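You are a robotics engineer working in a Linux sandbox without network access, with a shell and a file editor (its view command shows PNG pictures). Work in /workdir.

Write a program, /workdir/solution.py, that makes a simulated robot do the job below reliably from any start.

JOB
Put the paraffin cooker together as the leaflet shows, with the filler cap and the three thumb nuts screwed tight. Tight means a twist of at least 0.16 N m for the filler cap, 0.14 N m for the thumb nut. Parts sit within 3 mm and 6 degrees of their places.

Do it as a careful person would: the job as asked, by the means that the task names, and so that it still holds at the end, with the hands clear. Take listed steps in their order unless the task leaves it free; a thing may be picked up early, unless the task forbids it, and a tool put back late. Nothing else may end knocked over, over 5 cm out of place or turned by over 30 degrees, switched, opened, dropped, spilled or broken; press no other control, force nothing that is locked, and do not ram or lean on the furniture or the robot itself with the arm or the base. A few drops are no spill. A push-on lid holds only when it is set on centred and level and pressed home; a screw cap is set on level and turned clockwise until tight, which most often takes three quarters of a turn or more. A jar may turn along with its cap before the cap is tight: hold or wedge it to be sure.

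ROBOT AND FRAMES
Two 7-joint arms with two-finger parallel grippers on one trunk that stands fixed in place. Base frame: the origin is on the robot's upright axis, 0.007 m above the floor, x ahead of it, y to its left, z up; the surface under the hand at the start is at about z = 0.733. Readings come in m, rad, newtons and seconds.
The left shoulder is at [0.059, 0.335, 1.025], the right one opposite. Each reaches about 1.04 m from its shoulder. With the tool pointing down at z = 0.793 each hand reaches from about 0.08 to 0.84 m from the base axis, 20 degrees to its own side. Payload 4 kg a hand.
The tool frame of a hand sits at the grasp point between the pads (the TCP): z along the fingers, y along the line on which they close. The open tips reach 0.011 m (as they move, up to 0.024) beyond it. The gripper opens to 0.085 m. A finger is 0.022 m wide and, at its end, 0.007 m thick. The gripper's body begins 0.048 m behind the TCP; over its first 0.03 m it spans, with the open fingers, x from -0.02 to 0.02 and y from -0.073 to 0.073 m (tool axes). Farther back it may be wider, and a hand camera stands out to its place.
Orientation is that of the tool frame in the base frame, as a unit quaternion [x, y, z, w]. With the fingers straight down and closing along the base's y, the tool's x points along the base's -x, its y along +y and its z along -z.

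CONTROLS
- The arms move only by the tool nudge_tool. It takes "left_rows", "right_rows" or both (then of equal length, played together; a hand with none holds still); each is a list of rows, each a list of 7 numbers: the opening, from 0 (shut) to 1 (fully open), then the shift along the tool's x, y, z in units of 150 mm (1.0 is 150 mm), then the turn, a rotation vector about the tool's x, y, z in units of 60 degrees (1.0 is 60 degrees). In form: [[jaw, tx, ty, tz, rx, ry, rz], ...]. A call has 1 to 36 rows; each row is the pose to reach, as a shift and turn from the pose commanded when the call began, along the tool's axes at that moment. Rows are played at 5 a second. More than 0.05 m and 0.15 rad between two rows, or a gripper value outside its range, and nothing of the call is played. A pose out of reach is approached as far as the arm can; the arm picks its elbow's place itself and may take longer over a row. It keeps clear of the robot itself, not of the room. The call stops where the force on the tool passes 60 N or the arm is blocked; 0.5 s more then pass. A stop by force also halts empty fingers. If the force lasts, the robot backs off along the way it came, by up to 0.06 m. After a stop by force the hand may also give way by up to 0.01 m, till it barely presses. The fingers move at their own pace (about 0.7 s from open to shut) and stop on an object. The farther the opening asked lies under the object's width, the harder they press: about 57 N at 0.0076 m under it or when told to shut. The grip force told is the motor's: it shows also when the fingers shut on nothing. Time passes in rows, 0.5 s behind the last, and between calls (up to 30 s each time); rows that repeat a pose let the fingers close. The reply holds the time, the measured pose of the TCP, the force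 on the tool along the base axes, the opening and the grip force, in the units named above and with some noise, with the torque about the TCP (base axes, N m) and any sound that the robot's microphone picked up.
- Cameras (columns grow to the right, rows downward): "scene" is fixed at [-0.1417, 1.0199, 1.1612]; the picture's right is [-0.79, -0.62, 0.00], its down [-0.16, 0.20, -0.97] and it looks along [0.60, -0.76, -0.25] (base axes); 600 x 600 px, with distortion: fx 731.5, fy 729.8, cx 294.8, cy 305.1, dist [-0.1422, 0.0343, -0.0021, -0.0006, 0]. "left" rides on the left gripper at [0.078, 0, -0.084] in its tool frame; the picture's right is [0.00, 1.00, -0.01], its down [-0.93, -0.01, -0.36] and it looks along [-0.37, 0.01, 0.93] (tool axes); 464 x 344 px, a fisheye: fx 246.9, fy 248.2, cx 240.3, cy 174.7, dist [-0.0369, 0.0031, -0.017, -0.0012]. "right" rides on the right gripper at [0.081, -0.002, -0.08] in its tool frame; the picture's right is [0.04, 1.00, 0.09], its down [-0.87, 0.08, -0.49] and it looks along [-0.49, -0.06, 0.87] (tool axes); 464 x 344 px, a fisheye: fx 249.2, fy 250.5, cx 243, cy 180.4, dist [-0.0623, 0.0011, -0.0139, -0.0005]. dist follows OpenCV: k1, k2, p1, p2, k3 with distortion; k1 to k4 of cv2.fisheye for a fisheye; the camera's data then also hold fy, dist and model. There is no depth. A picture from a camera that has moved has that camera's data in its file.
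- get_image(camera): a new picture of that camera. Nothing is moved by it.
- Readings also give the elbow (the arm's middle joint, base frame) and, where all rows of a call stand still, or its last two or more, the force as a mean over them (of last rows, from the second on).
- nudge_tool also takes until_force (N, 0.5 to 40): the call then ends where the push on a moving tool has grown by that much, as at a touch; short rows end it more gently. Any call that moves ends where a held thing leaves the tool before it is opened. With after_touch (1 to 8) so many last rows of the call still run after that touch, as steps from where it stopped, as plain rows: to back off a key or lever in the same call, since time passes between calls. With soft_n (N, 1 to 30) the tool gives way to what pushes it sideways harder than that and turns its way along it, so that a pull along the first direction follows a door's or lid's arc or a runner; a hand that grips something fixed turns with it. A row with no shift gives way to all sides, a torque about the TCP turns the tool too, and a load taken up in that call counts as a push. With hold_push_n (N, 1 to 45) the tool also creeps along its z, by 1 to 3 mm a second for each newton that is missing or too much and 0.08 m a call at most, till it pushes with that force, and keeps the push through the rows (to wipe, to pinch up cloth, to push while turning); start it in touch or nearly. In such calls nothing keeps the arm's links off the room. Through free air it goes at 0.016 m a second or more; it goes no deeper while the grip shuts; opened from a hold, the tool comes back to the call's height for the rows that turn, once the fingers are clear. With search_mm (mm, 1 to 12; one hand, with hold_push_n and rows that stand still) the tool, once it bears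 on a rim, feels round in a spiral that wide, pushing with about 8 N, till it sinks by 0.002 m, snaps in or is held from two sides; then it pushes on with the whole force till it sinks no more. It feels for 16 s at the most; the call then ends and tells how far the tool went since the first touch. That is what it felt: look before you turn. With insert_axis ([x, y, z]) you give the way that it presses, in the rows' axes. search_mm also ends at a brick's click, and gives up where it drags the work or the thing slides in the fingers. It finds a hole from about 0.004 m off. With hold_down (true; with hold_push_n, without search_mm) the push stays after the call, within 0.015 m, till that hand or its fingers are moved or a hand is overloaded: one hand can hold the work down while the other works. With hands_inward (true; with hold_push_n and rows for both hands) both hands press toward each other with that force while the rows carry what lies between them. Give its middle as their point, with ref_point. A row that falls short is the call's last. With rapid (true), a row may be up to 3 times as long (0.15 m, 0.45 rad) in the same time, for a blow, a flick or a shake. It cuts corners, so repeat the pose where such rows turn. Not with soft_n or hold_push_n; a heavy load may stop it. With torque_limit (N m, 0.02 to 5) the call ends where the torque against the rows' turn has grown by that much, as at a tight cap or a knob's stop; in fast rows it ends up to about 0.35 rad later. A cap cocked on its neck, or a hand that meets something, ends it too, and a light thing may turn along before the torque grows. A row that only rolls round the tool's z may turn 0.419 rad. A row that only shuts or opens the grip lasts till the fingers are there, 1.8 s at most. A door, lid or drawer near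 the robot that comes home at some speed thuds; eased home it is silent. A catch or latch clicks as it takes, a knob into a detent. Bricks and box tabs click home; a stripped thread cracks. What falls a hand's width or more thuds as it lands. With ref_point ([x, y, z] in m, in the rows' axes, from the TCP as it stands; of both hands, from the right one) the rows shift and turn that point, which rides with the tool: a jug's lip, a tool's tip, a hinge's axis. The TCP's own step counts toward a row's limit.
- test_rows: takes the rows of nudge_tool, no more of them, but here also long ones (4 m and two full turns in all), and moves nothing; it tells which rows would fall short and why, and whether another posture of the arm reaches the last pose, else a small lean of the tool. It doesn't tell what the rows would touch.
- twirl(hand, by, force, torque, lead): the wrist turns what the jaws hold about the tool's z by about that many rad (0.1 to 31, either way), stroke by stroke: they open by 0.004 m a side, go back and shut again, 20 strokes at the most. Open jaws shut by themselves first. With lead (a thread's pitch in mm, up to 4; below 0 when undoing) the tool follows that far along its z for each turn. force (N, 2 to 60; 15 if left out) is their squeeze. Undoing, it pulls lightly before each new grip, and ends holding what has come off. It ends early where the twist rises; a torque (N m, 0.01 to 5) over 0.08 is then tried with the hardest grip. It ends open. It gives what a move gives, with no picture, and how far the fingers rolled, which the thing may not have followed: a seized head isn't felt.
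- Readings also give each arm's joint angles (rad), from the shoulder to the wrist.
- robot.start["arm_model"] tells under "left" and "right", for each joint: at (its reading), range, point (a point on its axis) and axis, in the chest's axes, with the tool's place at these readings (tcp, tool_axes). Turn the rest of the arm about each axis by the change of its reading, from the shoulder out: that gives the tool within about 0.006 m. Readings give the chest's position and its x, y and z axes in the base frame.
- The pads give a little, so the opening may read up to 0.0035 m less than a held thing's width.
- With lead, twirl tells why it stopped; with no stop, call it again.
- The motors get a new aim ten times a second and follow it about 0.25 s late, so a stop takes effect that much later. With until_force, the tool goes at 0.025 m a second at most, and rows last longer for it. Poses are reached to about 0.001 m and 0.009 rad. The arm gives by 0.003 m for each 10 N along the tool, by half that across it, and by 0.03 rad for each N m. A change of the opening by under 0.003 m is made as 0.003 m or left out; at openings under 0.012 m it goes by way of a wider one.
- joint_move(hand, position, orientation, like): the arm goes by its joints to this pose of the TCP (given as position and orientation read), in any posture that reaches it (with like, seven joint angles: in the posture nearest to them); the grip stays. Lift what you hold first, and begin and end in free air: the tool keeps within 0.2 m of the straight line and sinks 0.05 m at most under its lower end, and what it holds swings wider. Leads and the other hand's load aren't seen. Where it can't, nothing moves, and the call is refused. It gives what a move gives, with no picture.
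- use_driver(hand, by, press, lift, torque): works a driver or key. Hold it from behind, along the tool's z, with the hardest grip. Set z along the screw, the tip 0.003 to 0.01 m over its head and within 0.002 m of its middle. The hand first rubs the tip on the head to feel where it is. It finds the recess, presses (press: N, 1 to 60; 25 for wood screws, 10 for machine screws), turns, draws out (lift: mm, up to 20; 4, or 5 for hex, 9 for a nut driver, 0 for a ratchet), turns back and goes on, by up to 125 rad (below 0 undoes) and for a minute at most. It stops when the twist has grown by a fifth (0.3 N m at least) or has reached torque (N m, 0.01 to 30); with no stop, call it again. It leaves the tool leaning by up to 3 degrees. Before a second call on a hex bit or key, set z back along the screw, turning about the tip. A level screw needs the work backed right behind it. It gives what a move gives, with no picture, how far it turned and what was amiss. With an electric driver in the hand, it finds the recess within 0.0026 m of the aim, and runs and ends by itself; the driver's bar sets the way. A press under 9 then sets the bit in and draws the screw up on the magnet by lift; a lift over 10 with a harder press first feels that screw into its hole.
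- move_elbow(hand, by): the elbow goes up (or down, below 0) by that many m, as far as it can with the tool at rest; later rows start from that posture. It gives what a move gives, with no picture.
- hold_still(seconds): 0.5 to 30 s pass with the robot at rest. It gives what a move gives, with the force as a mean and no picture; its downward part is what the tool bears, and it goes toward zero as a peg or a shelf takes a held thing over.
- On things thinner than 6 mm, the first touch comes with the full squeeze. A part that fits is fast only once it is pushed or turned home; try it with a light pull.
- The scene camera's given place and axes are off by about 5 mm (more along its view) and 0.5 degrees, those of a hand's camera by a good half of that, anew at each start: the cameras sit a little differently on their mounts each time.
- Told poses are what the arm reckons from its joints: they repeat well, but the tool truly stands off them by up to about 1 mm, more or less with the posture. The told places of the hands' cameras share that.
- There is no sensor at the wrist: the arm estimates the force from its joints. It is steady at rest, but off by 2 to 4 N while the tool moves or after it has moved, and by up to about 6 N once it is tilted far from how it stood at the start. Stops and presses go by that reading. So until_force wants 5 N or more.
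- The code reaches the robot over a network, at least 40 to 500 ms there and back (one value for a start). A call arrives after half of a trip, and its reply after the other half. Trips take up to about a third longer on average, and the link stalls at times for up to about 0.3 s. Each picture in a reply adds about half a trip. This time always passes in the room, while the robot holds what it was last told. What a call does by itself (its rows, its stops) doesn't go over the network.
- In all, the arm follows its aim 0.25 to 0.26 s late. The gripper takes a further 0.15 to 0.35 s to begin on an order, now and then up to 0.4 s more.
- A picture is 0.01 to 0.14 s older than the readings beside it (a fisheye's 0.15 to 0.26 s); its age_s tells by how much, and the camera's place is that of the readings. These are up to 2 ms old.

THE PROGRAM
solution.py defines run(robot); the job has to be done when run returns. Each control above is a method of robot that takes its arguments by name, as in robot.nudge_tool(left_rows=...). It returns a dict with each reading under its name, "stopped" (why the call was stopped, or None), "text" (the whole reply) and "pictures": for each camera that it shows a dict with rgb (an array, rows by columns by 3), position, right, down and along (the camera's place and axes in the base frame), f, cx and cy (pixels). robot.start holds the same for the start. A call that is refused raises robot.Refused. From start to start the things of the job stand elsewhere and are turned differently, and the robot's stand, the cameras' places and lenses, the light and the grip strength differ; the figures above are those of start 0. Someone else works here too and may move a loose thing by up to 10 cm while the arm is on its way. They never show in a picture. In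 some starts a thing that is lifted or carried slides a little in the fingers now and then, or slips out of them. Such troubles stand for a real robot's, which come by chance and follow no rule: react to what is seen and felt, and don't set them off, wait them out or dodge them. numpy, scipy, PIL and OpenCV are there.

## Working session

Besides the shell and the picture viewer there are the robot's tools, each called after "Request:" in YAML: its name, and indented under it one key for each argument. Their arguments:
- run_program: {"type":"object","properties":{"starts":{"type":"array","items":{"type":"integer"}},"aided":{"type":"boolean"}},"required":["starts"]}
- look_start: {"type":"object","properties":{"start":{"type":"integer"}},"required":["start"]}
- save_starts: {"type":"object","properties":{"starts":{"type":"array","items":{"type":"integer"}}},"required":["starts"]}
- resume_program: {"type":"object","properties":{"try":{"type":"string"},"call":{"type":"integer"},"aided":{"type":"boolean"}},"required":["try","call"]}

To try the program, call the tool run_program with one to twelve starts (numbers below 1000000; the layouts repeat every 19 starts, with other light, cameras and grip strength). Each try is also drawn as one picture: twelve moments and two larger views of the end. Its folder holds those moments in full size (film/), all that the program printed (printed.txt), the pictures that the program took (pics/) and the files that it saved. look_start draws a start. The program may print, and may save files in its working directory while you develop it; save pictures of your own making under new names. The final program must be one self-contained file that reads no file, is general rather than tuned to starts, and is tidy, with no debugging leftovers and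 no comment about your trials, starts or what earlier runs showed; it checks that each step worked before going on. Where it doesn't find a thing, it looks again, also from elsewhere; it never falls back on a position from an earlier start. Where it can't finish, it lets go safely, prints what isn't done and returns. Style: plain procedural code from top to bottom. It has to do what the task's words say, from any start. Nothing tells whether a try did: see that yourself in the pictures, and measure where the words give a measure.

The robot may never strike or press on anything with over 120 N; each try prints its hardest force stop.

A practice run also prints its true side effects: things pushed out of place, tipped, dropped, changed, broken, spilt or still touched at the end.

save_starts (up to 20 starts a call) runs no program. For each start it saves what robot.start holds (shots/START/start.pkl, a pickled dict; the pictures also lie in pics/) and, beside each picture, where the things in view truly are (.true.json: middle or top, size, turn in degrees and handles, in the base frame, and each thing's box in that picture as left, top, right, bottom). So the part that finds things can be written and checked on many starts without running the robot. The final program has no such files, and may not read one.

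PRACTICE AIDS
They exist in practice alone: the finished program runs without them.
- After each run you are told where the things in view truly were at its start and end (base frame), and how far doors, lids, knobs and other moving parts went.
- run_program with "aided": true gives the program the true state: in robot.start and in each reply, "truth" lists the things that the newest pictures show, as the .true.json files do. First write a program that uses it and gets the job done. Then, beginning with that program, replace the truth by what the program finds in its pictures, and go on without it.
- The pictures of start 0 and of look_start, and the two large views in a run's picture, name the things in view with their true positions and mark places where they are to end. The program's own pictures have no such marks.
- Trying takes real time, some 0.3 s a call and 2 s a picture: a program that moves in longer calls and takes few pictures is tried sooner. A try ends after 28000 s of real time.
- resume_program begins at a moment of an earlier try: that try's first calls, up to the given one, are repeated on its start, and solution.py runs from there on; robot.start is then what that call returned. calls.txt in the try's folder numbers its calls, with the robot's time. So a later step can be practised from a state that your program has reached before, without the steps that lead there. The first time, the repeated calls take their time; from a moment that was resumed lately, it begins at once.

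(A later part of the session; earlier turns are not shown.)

View /workdir/v/m0.png

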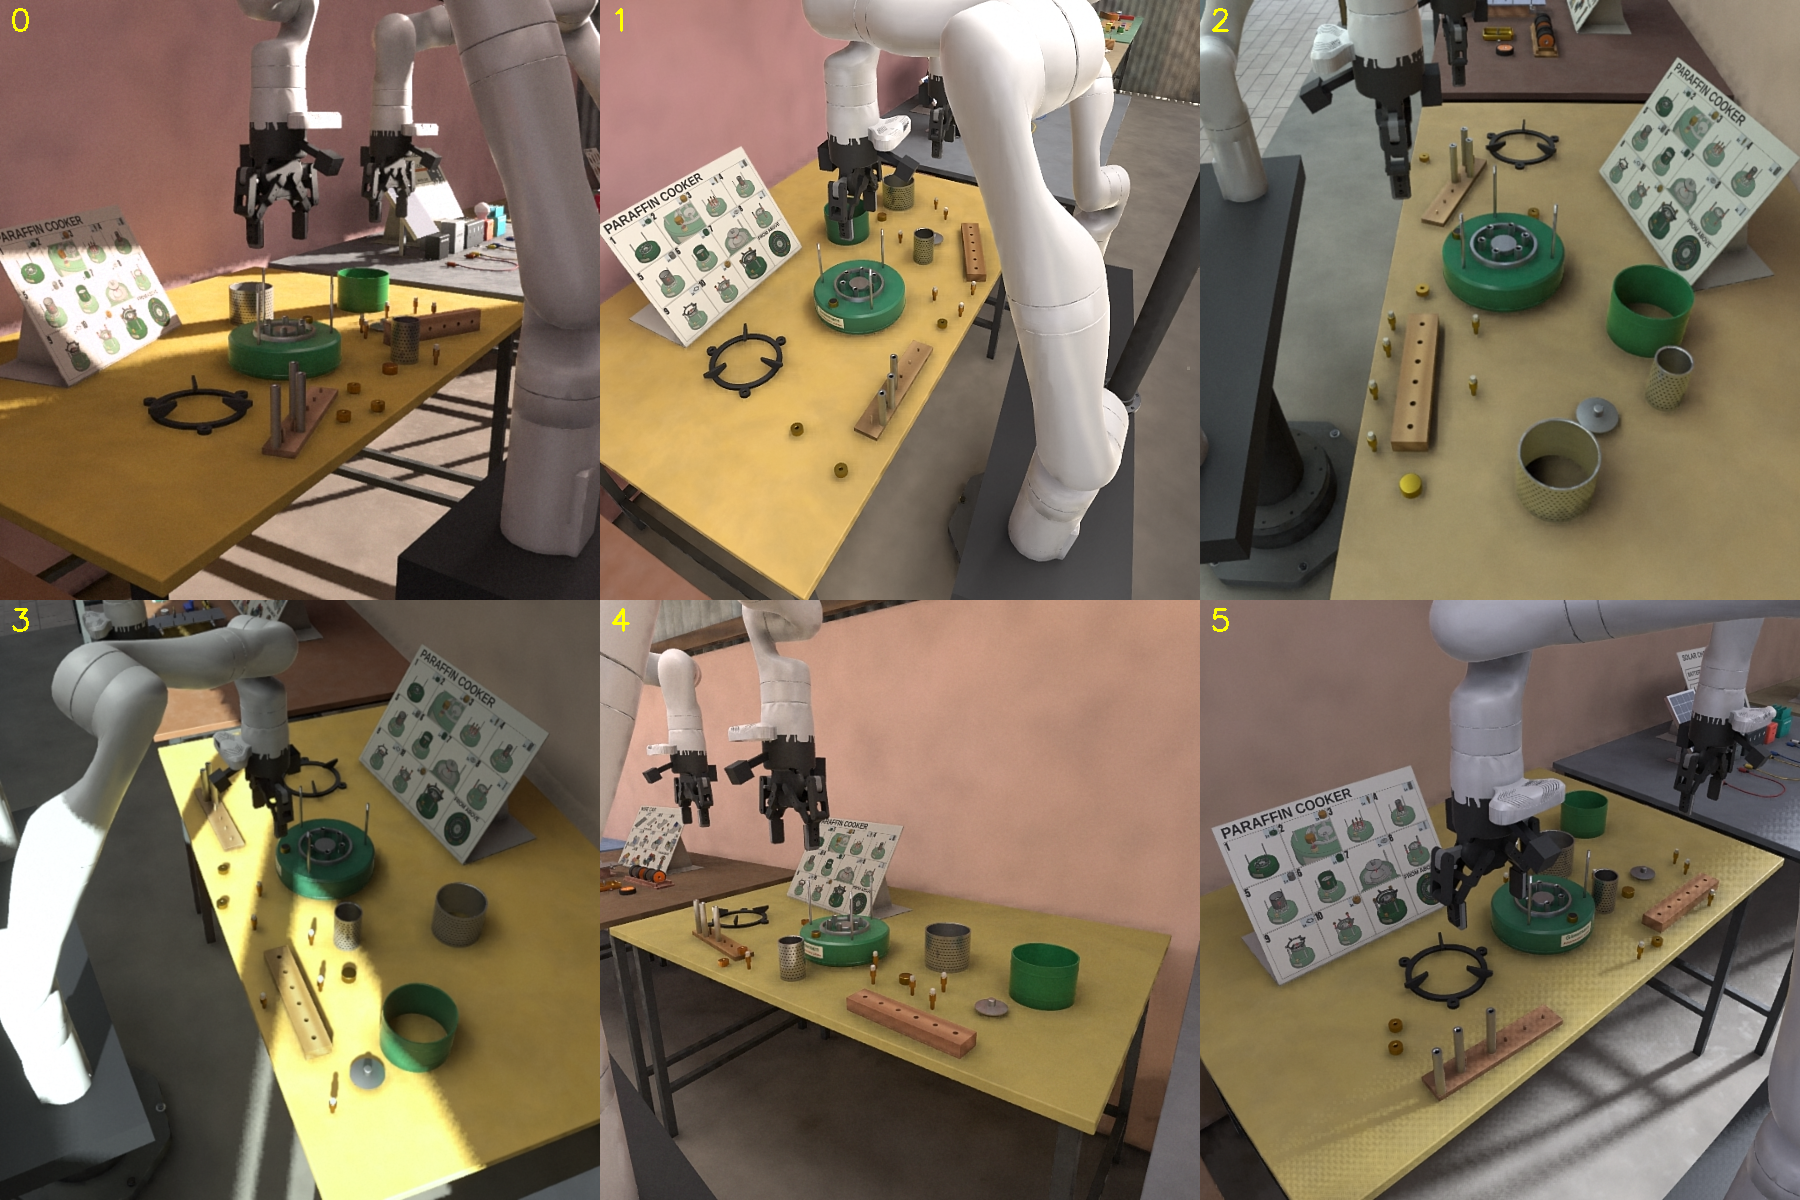

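View /workdir/v/m1.png

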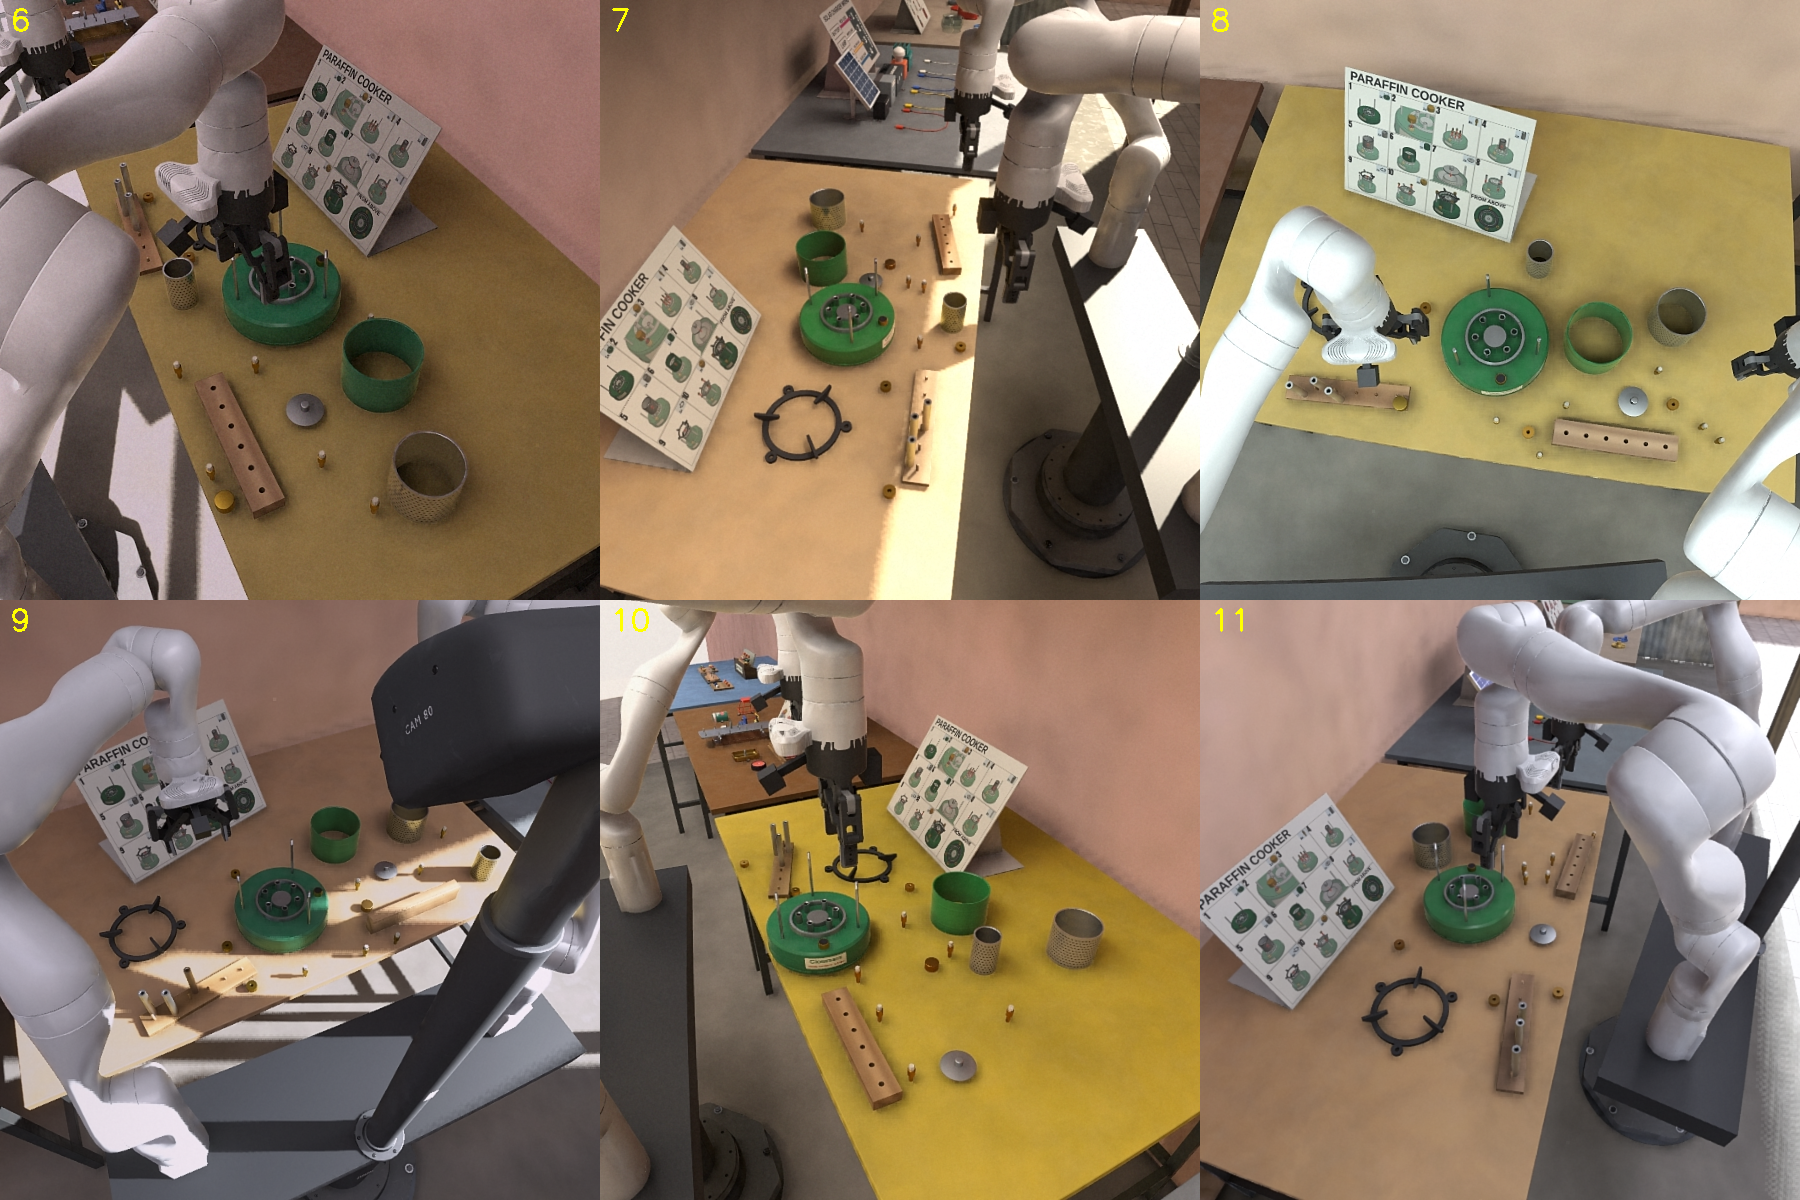

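View /workdir/v/m2.png

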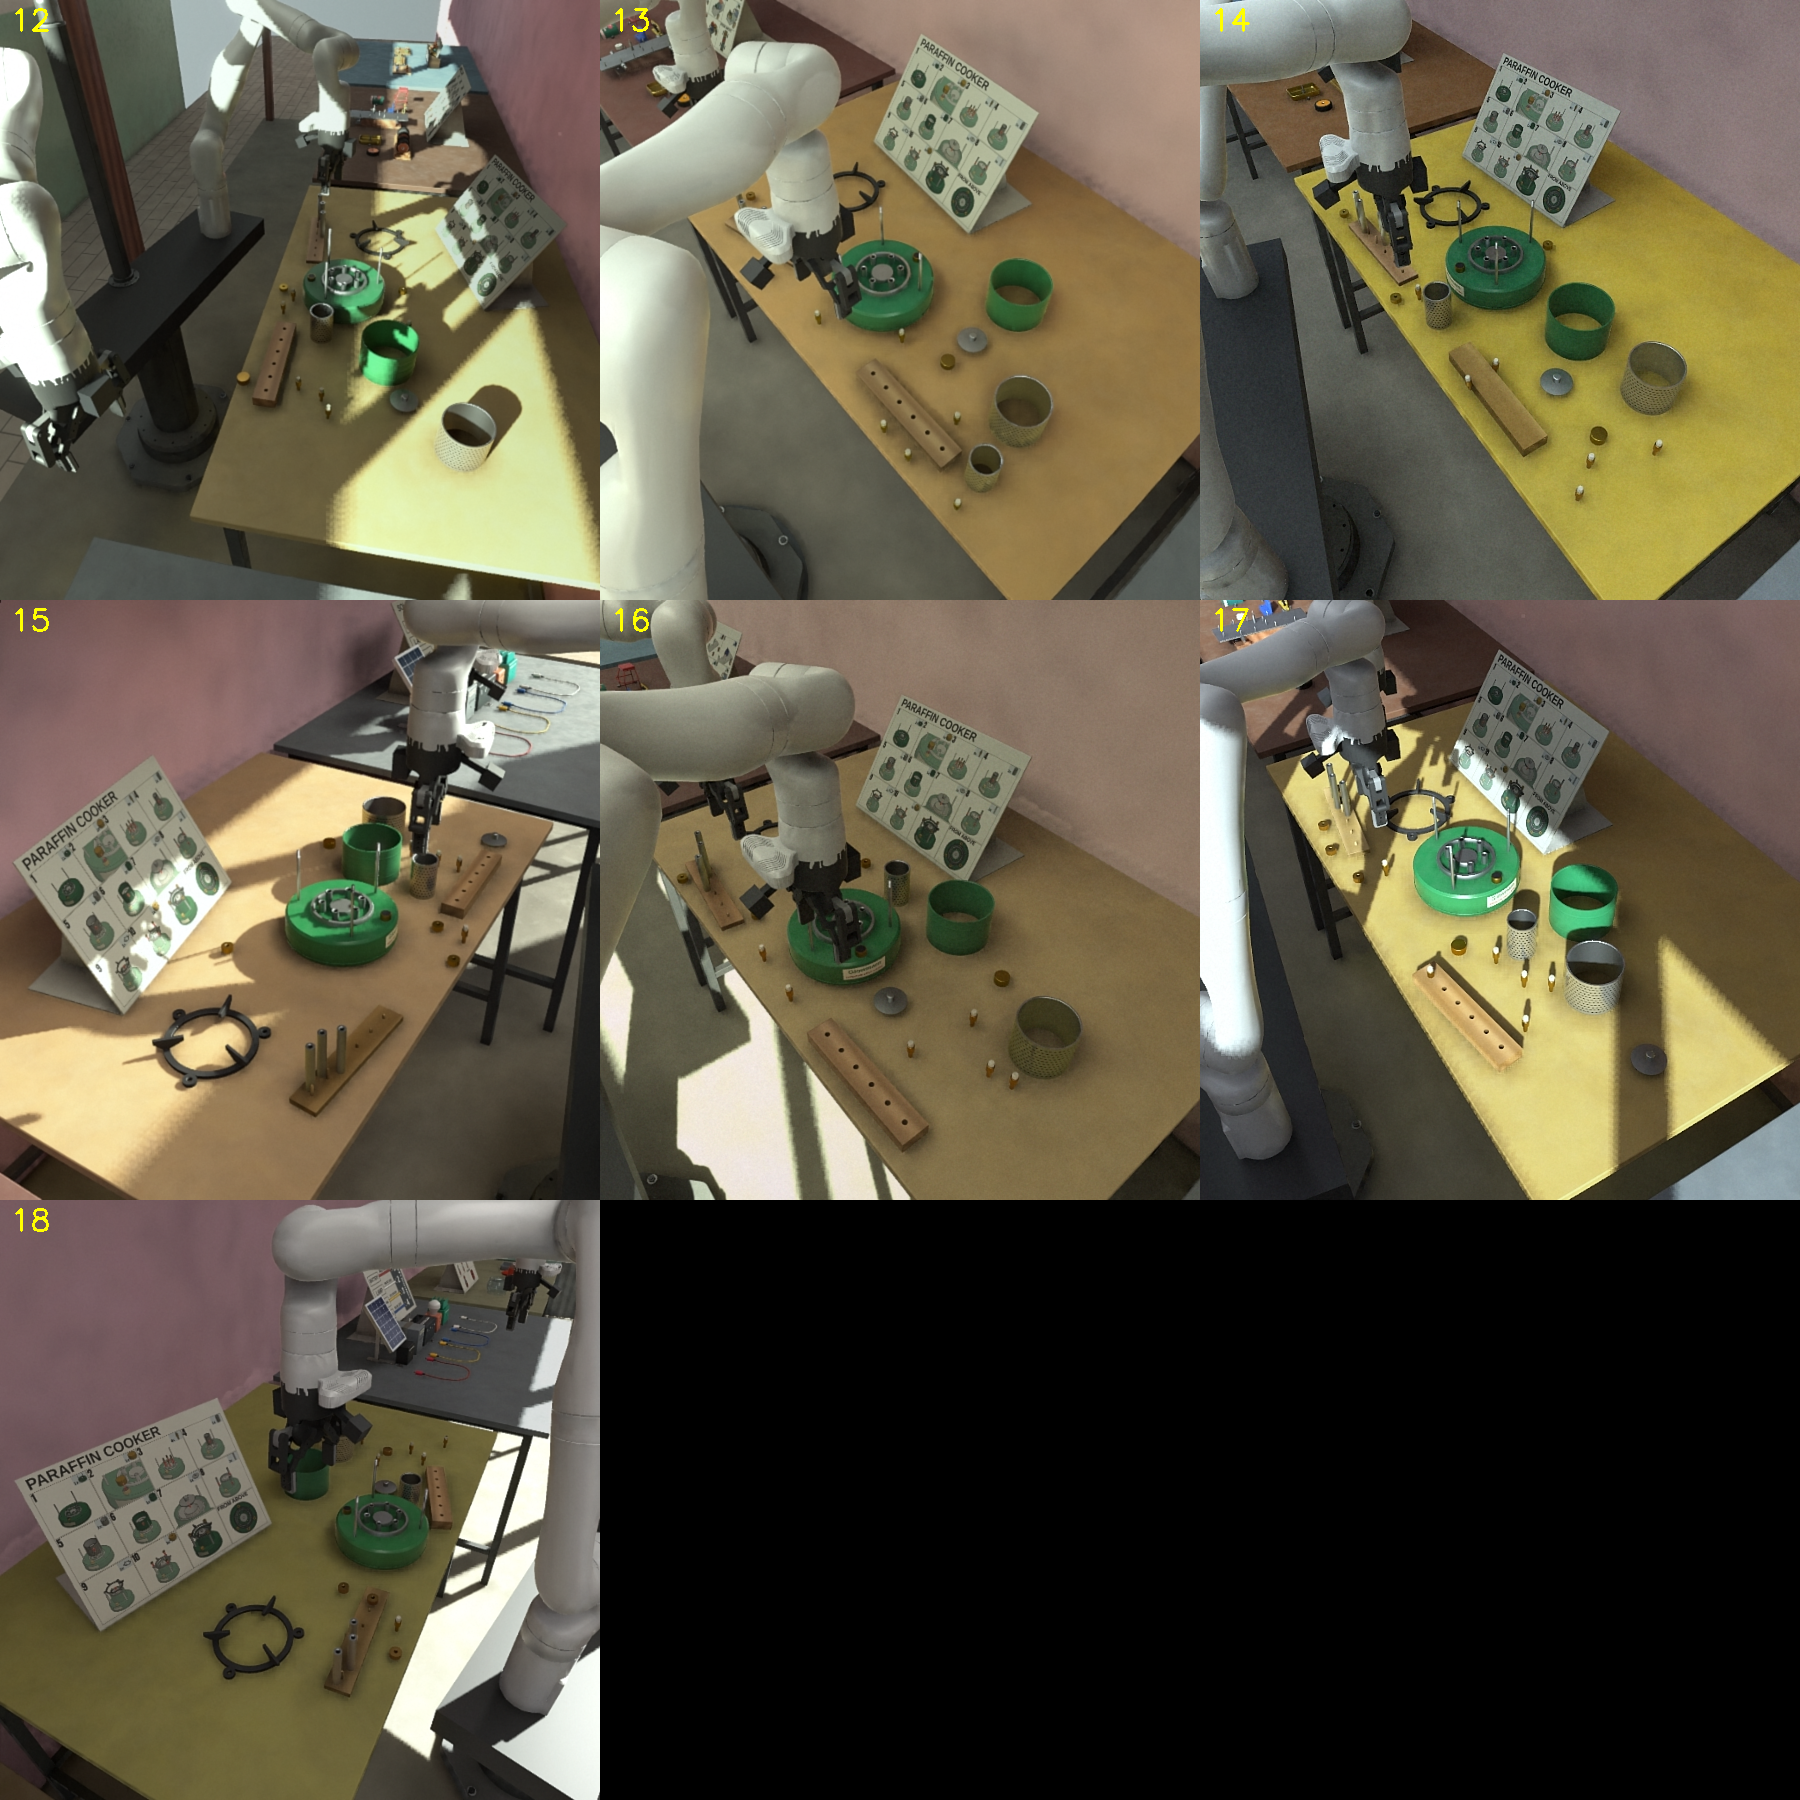

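```bash
cd /workdir && for n in paraffin "pot stand" chimney wide; do grep "$n" v/truth.txt | cat -n | cut -c5-; done; grep -v == v/truth.txt | awk '{print $1,$2}' | sed 's/\[.*//' | sort | uniq -c
```

```text
 1	   paraffin cooke [0.644, 0.046] [0.203, 0.203, 0.163] 7.0  [0.733, 0.896] 
 2	   paraffin cooke [0.543, -0.066] [0.215, 0.215, 0.172] 163.0  [0.749, 0.922] 
 3	   paraffin cooke [0.567, -0.024] [0.211, 0.211, 0.169] -118.0  [0.747, 0.916] 
 4	   paraffin cooke [0.681, -0.063] [0.207, 0.207, 0.166] -110.0  [0.745, 0.911] 
 5	   paraffin cooke [0.708, 0.06] [0.214, 0.214, 0.171] -89.0  [0.731, 0.903] 
 6	   paraffin cooke [0.669, 0.074] [0.207, 0.207, 0.166] -94.0  [0.744, 0.91] 
 7	   paraffin cooke [0.663, -0.069] [0.219, 0.219, 0.176] 83.0  [0.741, 0.917] 
 8	   paraffin cooke [0.711, -0.044] [0.205, 0.205, 0.165] -106.0  [0.736, 0.9] 
 9	   paraffin cooke [0.616, -0.162] [0.218, 0.218, 0.175] -86.0  [0.747, 0.922] 
10	   paraffin cooke [0.472, -0.017] [0.219, 0.219, 0.176] -8.0  [0.733, 0.909] 
11	   paraffin cooke [0.431, 0.076] [0.206, 0.206, 0.165] -4.0  [0.734, 0.9] 
12	   paraffin cooke [0.575, 0.194] [0.218, 0.218, 0.175] 24.0  [0.737, 0.912] 
13	   paraffin cooke [0.557, 0.156] [0.214, 0.214, 0.171] -72.0  [0.745, 0.916] 
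14	   paraffin cooke [0.668, 0.031] [0.212, 0.212, 0.17] 78.0  [0.738, 0.907] 
15	   paraffin cooke [0.603, 0.157] [0.213, 0.213, 0.171] -79.0  [0.746, 0.917] 
16	   paraffin cooke [0.611, -0.024] [0.211, 0.211, 0.169] -91.0  [0.742, 0.911] 
17	   paraffin cooke [0.66, 0.018] [0.219, 0.219, 0.176] -12.0  [0.742, 0.918] 
18	   paraffin cooke [0.572, 0.072] [0.219, 0.219, 0.176] 22.0  [0.748, 0.924] 
19	   paraffin cooke [0.465, 0.171] [0.205, 0.205, 0.164] 109.0  [0.743, 0.908] 
 1	   pot stand [0.607, 0.298] [0.164, 0.181, 0.027] 171.0  [0.733, 0.76] 
 2	   pot stand [0.698, 0.188] [0.173, 0.191, 0.028] 153.0  [0.749, 0.778] 
 3	   pot stand [0.679, 0.405] [0.17, 0.188, 0.028] -73.0  [0.747, 0.775] 
 4	   pot stand [0.8, 0.247] [0.166, 0.184, 0.027] -17.0  [0.745, 0.773] 
 5	   pot stand [0.648, 0.466] [0.172, 0.19, 0.028] -156.0  [0.731, 0.76] 
 6	   pot stand [0.683, 0.306] [0.166, 0.184, 0.027] 180.0  [0.744, 0.771] 
 7	   pot stand [0.708, 0.171] [0.177, 0.195, 0.029] 91.0  [0.741, 0.77] 
 8	   pot stand [0.775, 0.199] [0.165, 0.183, 0.027] -31.0  [0.736, 0.763] 
 9	   pot stand [0.731, 0.175] [0.175, 0.194, 0.029] 86.0  [0.747, 0.776] 
10	   pot stand [0.551, 0.304] [0.177, 0.195, 0.029] 171.0  [0.733, 0.762] 
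11	   pot stand [0.59, 0.33] [0.166, 0.184, 0.027] 84.0  [0.734, 0.761] 
12	   pot stand [0.553, 0.497] [0.176, 0.194, 0.029] -103.0  [0.737, 0.766] 
13	   pot stand [0.57, 0.465] [0.172, 0.19, 0.028] -149.0  [0.745, 0.773] 
14	   pot stand [0.823, 0.338] [0.17, 0.188, 0.028] -114.0  [0.738, 0.766] 
15	   pot stand [0.583, 0.435] [0.172, 0.189, 0.028] 10.0  [0.746, 0.774] 
16	   pot stand [0.718, 0.324] [0.169, 0.187, 0.028] 4.0  [0.742, 0.77] 
17	   pot stand [0.725, 0.42] [0.176, 0.195, 0.029] -9.0  [0.742, 0.771] 
18	   pot stand [0.55, 0.333] [0.177, 0.195, 0.029] -84.0  [0.748, 0.777] 
19	   pot stand [0.495, 0.551] [0.165, 0.183, 0.027] 15.0  [0.743, 0.77] 
 1	   cooker chimney [0.757, -0.386] [0.118, 0.118, 0.081] -166.0  [0.733, 0.814] 
 2	   cooker chimney [0.706, -0.343] [0.125, 0.125, 0.086] 88.0  [0.749, 0.835] 
 3	   cooker chimney [0.774, -0.191] [0.122, 0.122, 0.084] 64.0  [0.747, 0.832] 
 4	   cooker chimney [0.616, -0.522] [0.12, 0.12, 0.083] 108.0  [0.745, 0.828] 
 5	   cooker chimney [0.826, -0.392] [0.124, 0.124, 0.086] -137.0  [0.731, 0.817] 
 6	   cooker chimney [0.898, -0.317] [0.12, 0.12, 0.083] -167.0  [0.744, 0.827] 
 7	   cooker chimney [0.684, -0.314] [0.127, 0.127, 0.088] -19.0  [0.741, 0.829] 
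 8	   cooker chimney [0.795, -0.247] [0.119, 0.119, 0.082] 168.0  [0.736, 0.818] 
 9	   cooker chimney [0.604, -0.367] [0.126, 0.126, 0.087] 94.0  [0.747, 0.834] 
10	   cooker chimney [0.64, -0.232] [0.127, 0.127, 0.088] 86.0  [0.733, 0.821] 
11	   cooker chimney [0.736, 0.065] [0.12, 0.12, 0.083] -92.0  [0.734, 0.817] 
12	   cooker chimney [0.7, -0.132] [0.126, 0.126, 0.087] -72.0  [0.737, 0.825] 
13	   cooker chimney [0.73, -0.03] [0.124, 0.124, 0.085] -85.0  [0.745, 0.831] 
14	   cooker chimney [0.845, -0.187] [0.123, 0.123, 0.085] 27.0  [0.738, 0.822] 
15	   cooker chimney [0.695, -0.056] [0.123, 0.123, 0.085] -75.0  [0.746, 0.831] 
16	   cooker chimney [0.621, -0.262] [0.122, 0.122, 0.084] 85.0  [0.742, 0.826] 
17	   cooker chimney [0.865, -0.088] [0.127, 0.127, 0.088] 91.0  [0.742, 0.83] 
18	   cooker chimney [0.74, -0.119] [0.127, 0.127, 0.088] -114.0  [0.748, 0.836] 
19	   cooker chimney [0.73, 0.119] [0.119, 0.119, 0.082] -76.0  [0.743, 0.825] 
 1	   wide burner sl [0.878, -0.129] [0.094, 0.094, 0.078] 108.0  [0.733, 0.812] 
 2	   wide burner sl [0.629, -0.561] [0.1, 0.1, 0.083] -24.0  [0.749, 0.833] 
 3	   wide burner sl [0.57, -0.445] [0.098, 0.098, 0.082] 117.0  [0.747, 0.829] 
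 4	   wide burner sl [0.829, -0.336] [0.096, 0.096, 0.08] 123.0  [0.745, 0.825] 
 5	   wide burner sl [0.817, -0.163] [0.099, 0.099, 0.083] 127.0  [0.732, 0.814] 
 6	   wide burner sl [0.805, -0.099] [0.096, 0.096, 0.08] 166.0  [0.744, 0.824] 
 7	   wide burner sl [0.597, -0.502] [0.102, 0.102, 0.085] -31.0  [0.741, 0.826] 
 8	   wide burner sl [0.811, -0.464] [0.095, 0.095, 0.079] 65.0  [0.736, 0.815] 
 9	   wide burner sl [0.639, -0.54] [0.101, 0.101, 0.084] -75.0  [0.747, 0.831] 
10	   wide burner sl [0.62, -0.446] [0.102, 0.102, 0.085] -13.0  [0.733, 0.818] 
11	   wide burner sl [0.908, -0.111] [0.096, 0.096, 0.08] -173.0  [0.734, 0.814] 
12	   wide burner sl [0.765, 0.056] [0.101, 0.101, 0.084] 76.0  [0.737, 0.822] 
13	   wide burner sl [0.927, -0.19] [0.099, 0.099, 0.083] 71.0  [0.745, 0.828] 
14	   wide burner sl [0.646, -0.358] [0.098, 0.098, 0.082] -32.0  [0.738, 0.819] 
15	   wide burner sl [0.76, -0.222] [0.099, 0.099, 0.082] -165.0  [0.746, 0.828] 
16	   wide burner sl [0.635, -0.413] [0.098, 0.098, 0.081] -96.0  [0.742, 0.823] 
17	   wide burner sl [0.783, -0.385] [0.102, 0.102, 0.085] -84.0  [0.742, 0.827] 
18	   wide burner sl [0.671, -0.291] [0.102, 0.102, 0.085] -82.0  [0.748, 0.833] 
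19	   wide burner sl [0.767, -0.061] [0.095, 0.095, 0.079] -158.0  [0.743, 0.823] 
     19 cooker chimney
     18 filler cap
     19 flame spreader
     19 narrow burner
     19 paraffin cooke
     19 pot stand
     57 spacer 
      1 thumb nut
    114 wick 
     19 wide burner
```

```bash
cd /workdir && cat > dev/cam.py <<'E'
import numpy as np, cv2, json, pickle
def load(p):
    p=p[:-4] if p.endswith('.png') else p
    d=json.load(open(p+'.json'))
    for k in ('position','right','down','along','dist'): d[k]=np.array(d[k],float)
    d['rgb']=cv2.imread(p+'.png')[:,:,::-1].copy()
    return d
def project(pic,P):
    P=np.asarray(P,float)
    c=(P-pic['position'])@np.array([pic['right'],pic['down'],pic['along']]).T
    k=pic['dist']
    if pic['model']=='fisheye':
        r=np.hypot(c[...,0],c[...,1])+1e-12
        t=np.arctan2(r,c[...,2]);t2=t*t
        s=t*(1+t2*(k[0]+t2*(k[1]+t2*(k[2]+t2*k[3]))))/r
        x,y=c[...,0]*s,c[...,1]*s
    else:
        a,b=c[...,0]/c[...,2],c[...,1]/c[...,2];r2=a*a+b*b
        g=1+r2*(k[0]+r2*(k[1]+r2*k[4]))
        x=a*g+2*k[2]*a*b+k[3]*(r2+2*a*a);y=b*g+k[2]*(r2+2*b*b)+2*k[3]*a*b
    return np.stack([pic['f']*x+pic['cx'],pic['fy']*y+pic['cy']],-1)
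def ray(pic,uv):
    K=np.array([[pic['f'],0,pic['cx']],[0,pic['fy'],pic['cy']],[0,0,1]])
    p=np.array(uv,float).reshape(-1,1,2)
    n=(cv2.fisheye.undistortPoints(p,K,pic['dist']) if pic['model']=='fisheye' else cv2.undistortPoints(p,K,pic['dist'])).reshape(-1,2)
    d=np.c_[n,np.ones(len(n))]@np.array([pic['right'],pic['down'],pic['along']])
    return d/np.linalg.norm(d,axis=1,keepdims=True)
def hit(pic,uv,z):
    d=ray(pic,uv);return pic['position']+d*((z-pic['position'][2])/d[:,2])[:,None]
def tri(obs):
    A=np.zeros((3,3));b=np.zeros(3)
    for pic,uv in obs:
        d=ray(pic,uv)[0];M=np.eye(3)-np.outer(d,d);A+=M;b+=M@pic['position']
    return np.linalg.solve(A,b)
E
cd dev; python3 -c "
from cam import *
p=load('../shots/1/pics/000_scene')
print(hit(p,[(84,347),(201,249),(30,316)],0.749))
for z in (0.9,0.95,1.0): print(hit(p,[(0,222),(141,147)],z))
print(hit(p,[(197,429),(241,470),(342,324)],0.757))
p=load('../shots/8/pics/000_scene')
print(hit(p,[(145,190),(310,242)],0.747))
for z in (0.9,0.95,1.0): print(hit(p,[(145,67),(336,120)],z))
"; grep thumb ../v/truth.txt
```

```text
[[ 0.85049216  0.20761791  0.749     ]
 [ 0.79669255 -0.22143058  0.749     ]
 [ 1.04562615  0.17582826  0.749     ]]
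[[ 1.21551355  0.04198415  0.9       ]
 [ 1.15020057 -0.47778377  0.9       ]]
[[ 1.12727367  0.09739314  0.95      ]
 [ 1.06742805 -0.37886499  0.95      ]]
[[ 1.0390338   0.15280214  1.        ]
 [ 0.98465552 -0.2799462   1.        ]]
[[ 0.50571176  0.30136039  0.757     ]
 [ 0.39455601  0.34548025  0.757     ]
 [ 0.33902506 -0.06462222  0.757     ]]
[[ 1.02997498  0.16862916  0.747     ]
 [ 0.86848301 -0.21228394  0.747     ]]
[[ 1.26589982  0.14384045  0.9       ]
 [ 1.08374529 -0.28065986  0.9       ]]
[[ 1.21808501  0.12884531  0.95      ]
 [ 1.04483517 -0.27490312  0.95      ]]
[[ 1.1702702   0.11385018  1.        ]
 [ 1.00592506 -0.26914638  1.        ]]
   thumb nut [0.294, 0.328] [0.022, 0.022, 0.015] 12.0  [0.737, 0.752] 
```

```bash
cd /workdir && cat > dev/base0.py <<'E'
import numpy as np, cv2, time, pickle
from scipy.spatial.transform import Rotation as Rot
S={}
def note(r):
    S['r']=r
    return r
def pose(h):
    r=S['r']
    return np.array(r[h+'_position']),Rot.from_quat(r[h+'_orientation']).as_matrix()
def down(yaw=0.0,pitch=0.0):
    return (Rot.from_euler('z',yaw)*Rot.from_euler('y',-pitch)).as_matrix()@np.diag([-1.,1,-1])
def move(robot,h,p=None,R=None,jaw=None,step=0.045,rstep=0.14,hold=0,**kw):
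    p0,R0=S[h]
    p=p0 if p is None else np.array(p,float)
    R=R0 if R is None else R
    if jaw is not None: S[h+'jaw']=min(1,jaw/0.085)
    while True:
        p0,R0=S[h]
        d=R0.T@(p-p0); w=Rot.from_matrix(R0.T@R).as_rotvec()
        n=max(1,int(np.ceil(max(np.linalg.norm(d)/step,np.linalg.norm(w)/rstep))))
        m=min(n,36-hold)
        rows=[[S[h+'jaw'],*(d*i/n/0.15),*(w*i/n/(np.pi/3))] for i in list(range(1,m+1))+[m]*hold]
        rows=[[float(x) for x in r] for r in rows]
        r=note(robot.nudge_tool(**{h+'_rows':rows},**kw))
        if r['stopped']:
            print('stopped',r['stopped']); S[h]=pose(h); return r
        S[h]=(p0+R0@d*m/n,R0@Rot.from_rotvec(w*m/n).as_matrix())
        if m==n:
            q,Q=pose(h)
            print(h,'t',r['clock'],'err mm',np.round((q-p)*1e3,1),'rot',np.round(Rot.from_matrix(Q@R.T).as_rotvec(),4),'F',r[h+'_ft_force'],list(r['pictures']))
            return r
def init(robot):
    note(robot.start)
    for h in('left','right'):
        S[h]=pose(h);S[h+'jaw']=min(1,S['r'][h+'_opening']/0.085)
def look(robot,h,target,dist,yaw,pitch):
    R=down(yaw,pitch)
    a=R@np.array([-0.2,0,0.98])
    c=np.array(target)-a*dist
    p=c-R@np.array([0.08,0,-0.082])
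    r=move(robot,h,p,R)
    if h not in r['pictures']: r=robot.get_image(camera=h)
    return r
E
cat dev/base0.py > solution.py; cat >> solution.py <<'E'
def run(robot):
    init(robot)
    print([a for a in dir(robot) if not a.startswith('_')])
    t=time.time()
    r=move(robot,'right',[0.45,-0.4,1.08],down())
    print(time.time()-t); print(r['text']); print({k:v for k,v in r.items() if k not in('text','pictures')})
    t=time.time()
    r=robot.get_image(camera='right')
    print(time.time()-t); print({k:v for k,v in r.items() if k not in('pictures','truth')})
    c=np.array([0.89,-0.015,0.89]); u=np.array([0.125,0.99,0]); v=np.array([0.5,-0.06,0.86])
    look(robot,'left',c,0.33,-0.125,0.85)
    for b in (0.07,0,-0.08):
        for a in (0.11,-0.11):
            look(robot,'left',c+a*u+b*v,0.17,-0.125,0.75)
    look(robot,'left',c,0.33,-0.125,0.85)
    move(robot,'left',[0.6,0,1.05],down())
    T=[0.543,-0.066,0.81]
    look(robot,'left',T,0.25,0,0)
    move(robot,'left',[0.623,-0.066,0.96],down()); robot.get_image(camera='left')
    move(robot,'left',[0.778,0.188,0.96],down());
    move(robot,'left',[0.778,0.188,0.86],down()); robot.get_image(camera='left')
    move(robot,'left',[0.55,0.301,0.86],down());
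    move(robot,'left',[0.55,0.301,0.785],down()); robot.get_image(camera='left')
    move(robot,'left',[0.55,0.301,0.92],down());
    move(robot,'left',[0.36,0.16,0.90],down()); robot.get_image(camera='left')
    move(robot,'left',[0.45,0.35,1.0],down())
    for P,z in (([0.706,-0.343],0.88),([0.629,-0.561],0.88),([0.459,-0.298],0.88)):
        move(robot,'right',[P[0],P[1],0.96],down())
        move(robot,'right',[P[0],P[1],z],down()); robot.get_image(camera='right')
        move(robot,'right',[P[0]+0.08,P[1],z],down()); robot.get_image(camera='right')
        move(robot,'right',[P[0]+0.08,P[1],0.96],down())
    for P,z in (([0.643,-0.452],0.85),([0.461,-0.392],0.81),([0.459,-0.517],0.81)):
        move(robot,'right',[P[0],P[1],0.9],down())
        move(robot,'right',[P[0],P[1],z],down()); robot.get_image(camera='right')
        move(robot,'right',[P[0],P[1],0.9],down())
E
```

```text
(no output)
```

Request:
run_program:
  starts: [1]
  aided: true

```text
start 1: the program ran to its end; ended at 77 s after 63 calls; force stops 1, the hardest at 73 N; side effects: none; picture: runs/003_start1/film.png
truly, at the start (base frame, m): paraffin cooker tank middle [0.543, -0.066, 0.836], turned 163.0 degrees; wick middle [0.306, -0.111, 0.77], turned 169.0 degrees; wick middle [0.38, -0.145, 0.77], turned 2.0 degrees; wick middle [0.544, -0.349, 0.77], turned 155.0 degrees; wick middle [0.298, -0.198, 0.77], turned -21.0 degrees; wick middle [0.459, -0.517, 0.77], turned 67.0 degrees; wick middle [0.506, -0.567, 0.77], turned -135.0 degrees; narrow burner sleeve middle [0.459, -0.298, 0.791], turned -68.0 degrees; wide burner sleeve middle [0.629, -0.561, 0.791], turned -24.0 degrees; cooker chimney middle [0.706, -0.343, 0.792], turned 88.0 degrees; flame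 spreader middle [0.461, -0.392, 0.762], turned 23.0 degrees; pot stand middle [0.698, 0.188, 0.764], turned 153.0 degrees; spacer middle [0.363, 0.235, 0.806], turned 63.0 degrees; spacer middle [0.362, 0.194, 0.806], turned 125.0 degrees; spacer middle [0.374, 0.149, 0.806], turned -169.0 degrees; filler cap middle [0.643, -0.452, 0.757], turned 58.0 degrees
truly, at the end (base frame, m): paraffin cooker tank middle [0.543, -0.066, 0.836], turned 163.0 degrees; wick middle [0.306, -0.111, 0.77], turned 169.0 degrees; wick middle [0.38, -0.145, 0.77], turned 2.0 degrees; wick middle [0.537, -0.398, 0.756], turned -11.0 degrees; wick middle [0.298, -0.198, 0.77], turned -21.0 degrees; wick middle [0.459, -0.517, 0.77], turned 67.0 degrees; wick middle [0.449, -0.638, 0.756], turned -149.0 degrees; narrow burner sleeve middle [0.537, -0.551, 0.777], turned -32.0 degrees; wide burner sleeve middle [0.708, -0.561, 0.791], turned -23.0 degrees; cooker chimney middle [0.706, -0.343, 0.792], turned 88.0 degrees; flame spreader middle [0.461, -0.392, 0.762], turned 23.0 degrees; pot stand middle [0.698, 0.188, 0.764], turned 153.0 degrees; spacer middle [0.363, 0.235, 0.806], turned 63.0 degrees; spacer middle [0.362, 0.194, 0.806], turned 125.0 degrees; spacer middle [0.374, 0.149, 0.806], turned -169.0 degrees; filler cap middle [0.643, -0.452, 0.757], turned 58.0 degrees
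.002] F [0.3, -0.9, -0.9] []
left t 31.2 err mm [-21.8  79.6  -2.4] rot [-0.004 -0.012 -0.002] F [0.2, -0.5, -0.3] []
left t 34.1 err mm [-21.5  78.4  -5.8] rot [-0.004 -0.012 -0.002] F [0.4, 0.0, -0.7] []
left t 35.9 err mm [-21.4  79.4  -5.7] rot [-0.004 -0.012 -0.002] F [0.2, -0.1, -0.6] []
left t 38.2 err mm [-21.8  79.1  -6. ] rot [-0.004 -0.012 -0.002] F [0.1, -0.9, -0.5] []
left t 40.1 err mm [-22.6  79.9  -8. ] rot [-0.002 -0.016 -0.002] F [0.4, -0.6, -0.6] []
left t 42.9 err mm [-22.9  79.3  -6.9] rot [-0.006 -0.012 -0.002] F [0.0, -0.7, -0.9] []
right t 45.0 err mm [-0.7  1.  -1.1] rot [ 0.002  0.002 -0.002] F [0.4, -0.4, -0.2] []
right t 46.0 err mm [ 0.  -0.1  0.9] rot [ 0.    -0.002 -0.004] F [-1.2, 0.2, 0.6] []
right t 49.2 err mm [-11.1   0.2  -0.4] rot [-0.002 -0.002  0.   ] F [0.9, 0.7, 0.3] []
right t 50.2 err mm [-12.5   0.8 -69.7] rot [ 0.002 -0.006  0.002] F [0.5, 0.0, 0.0] []
right t 53.1 err mm [-11.5   1.9 -70.4] rot [ 0.002 -0.008  0.   ] F [0.2, 0.5, 0.7] []
right t 54.1 err mm [ -7.2   0.4 -37.8] rot [-0.004 -0.026  0.002] F [-2.4, -0.5, 49.4] []
right t 55.4 err mm [ -9.9   0.5 -37.8] rot [-0.002 -0.018  0.002] F [-5.9, 0.9, 41.5] []
right t 57.5 err mm [ -13.1    0.  -104.6] rot [ 0.    -0.008 -0.01 ] F [0.7, -0.1, -0.5] []
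right t 60.1 err mm [ -11.9    1.4 -106.8] rot [ 0.    -0.008 -0.008] F [1.0, -0.7, 0.0] []
right t 61.2 err mm [ -8.5   1.7 -95.8] rot [ 0.002 -0.008 -0.01 ] F [-0.3, -0.7, 27.0] []
right t 62.4 err mm [ -9.2   1.  -95.9] rot [ 0.    -0.006 -0.006] F [-2.4, -2.6, 22.7] []
right t 63.6 err mm [ -11.9    1.2 -106.6] rot [ 0.002 -0.008 -0.008] F [0.2, -0.4, -2.1] []
right t 65.2 err mm [ -12.4   -0.3 -105.5] rot [ 0.008 -0.002 -0.006] F [-0.1, -0.1, 0.1] []
right t 66.3 err mm [-11.8  -0.4 -90.4] rot [ 0.002 -0.008 -0.006] F [-8.5, 0.2, 26.0] []
right t 67.5 err mm [ -12.1    0.3 -105.3] rot [ 0.    -0.008 -0.008] F [-0.3, 0.4, 0.5] []
right t 69.3 err mm [ -11.8    1.4 -107.2] rot [ 0.    -0.008 -0.008] F [0.1, -0.8, -1.3] []
stopped stopped in row 2 (right hand): the force on the tool passed its limit at 73 N (the readings are from after the stop); the commanded pose is now the measured one
right t 72.0 err mm [-0.5  0.9 -0.4] rot [-0.002 -0.006  0.   ] F [0.0, -1.0, -1.6] []
right t 74.0 err mm [ 0.1  1.3 -1.6] rot [0. 0. 0.] F [0.5, 0.9, -0.2] []
right t 75.8 err mm [-0.4 -0.2 -1.6] rot [0. 0. 0.] F [2.0, 0.3, -0.7] []
right t 77.1 err mm [-0.5  0.7 -1.2] rot [ 0.    -0.002  0.   ] F [-0.8, -0.7, -0.5] []
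```

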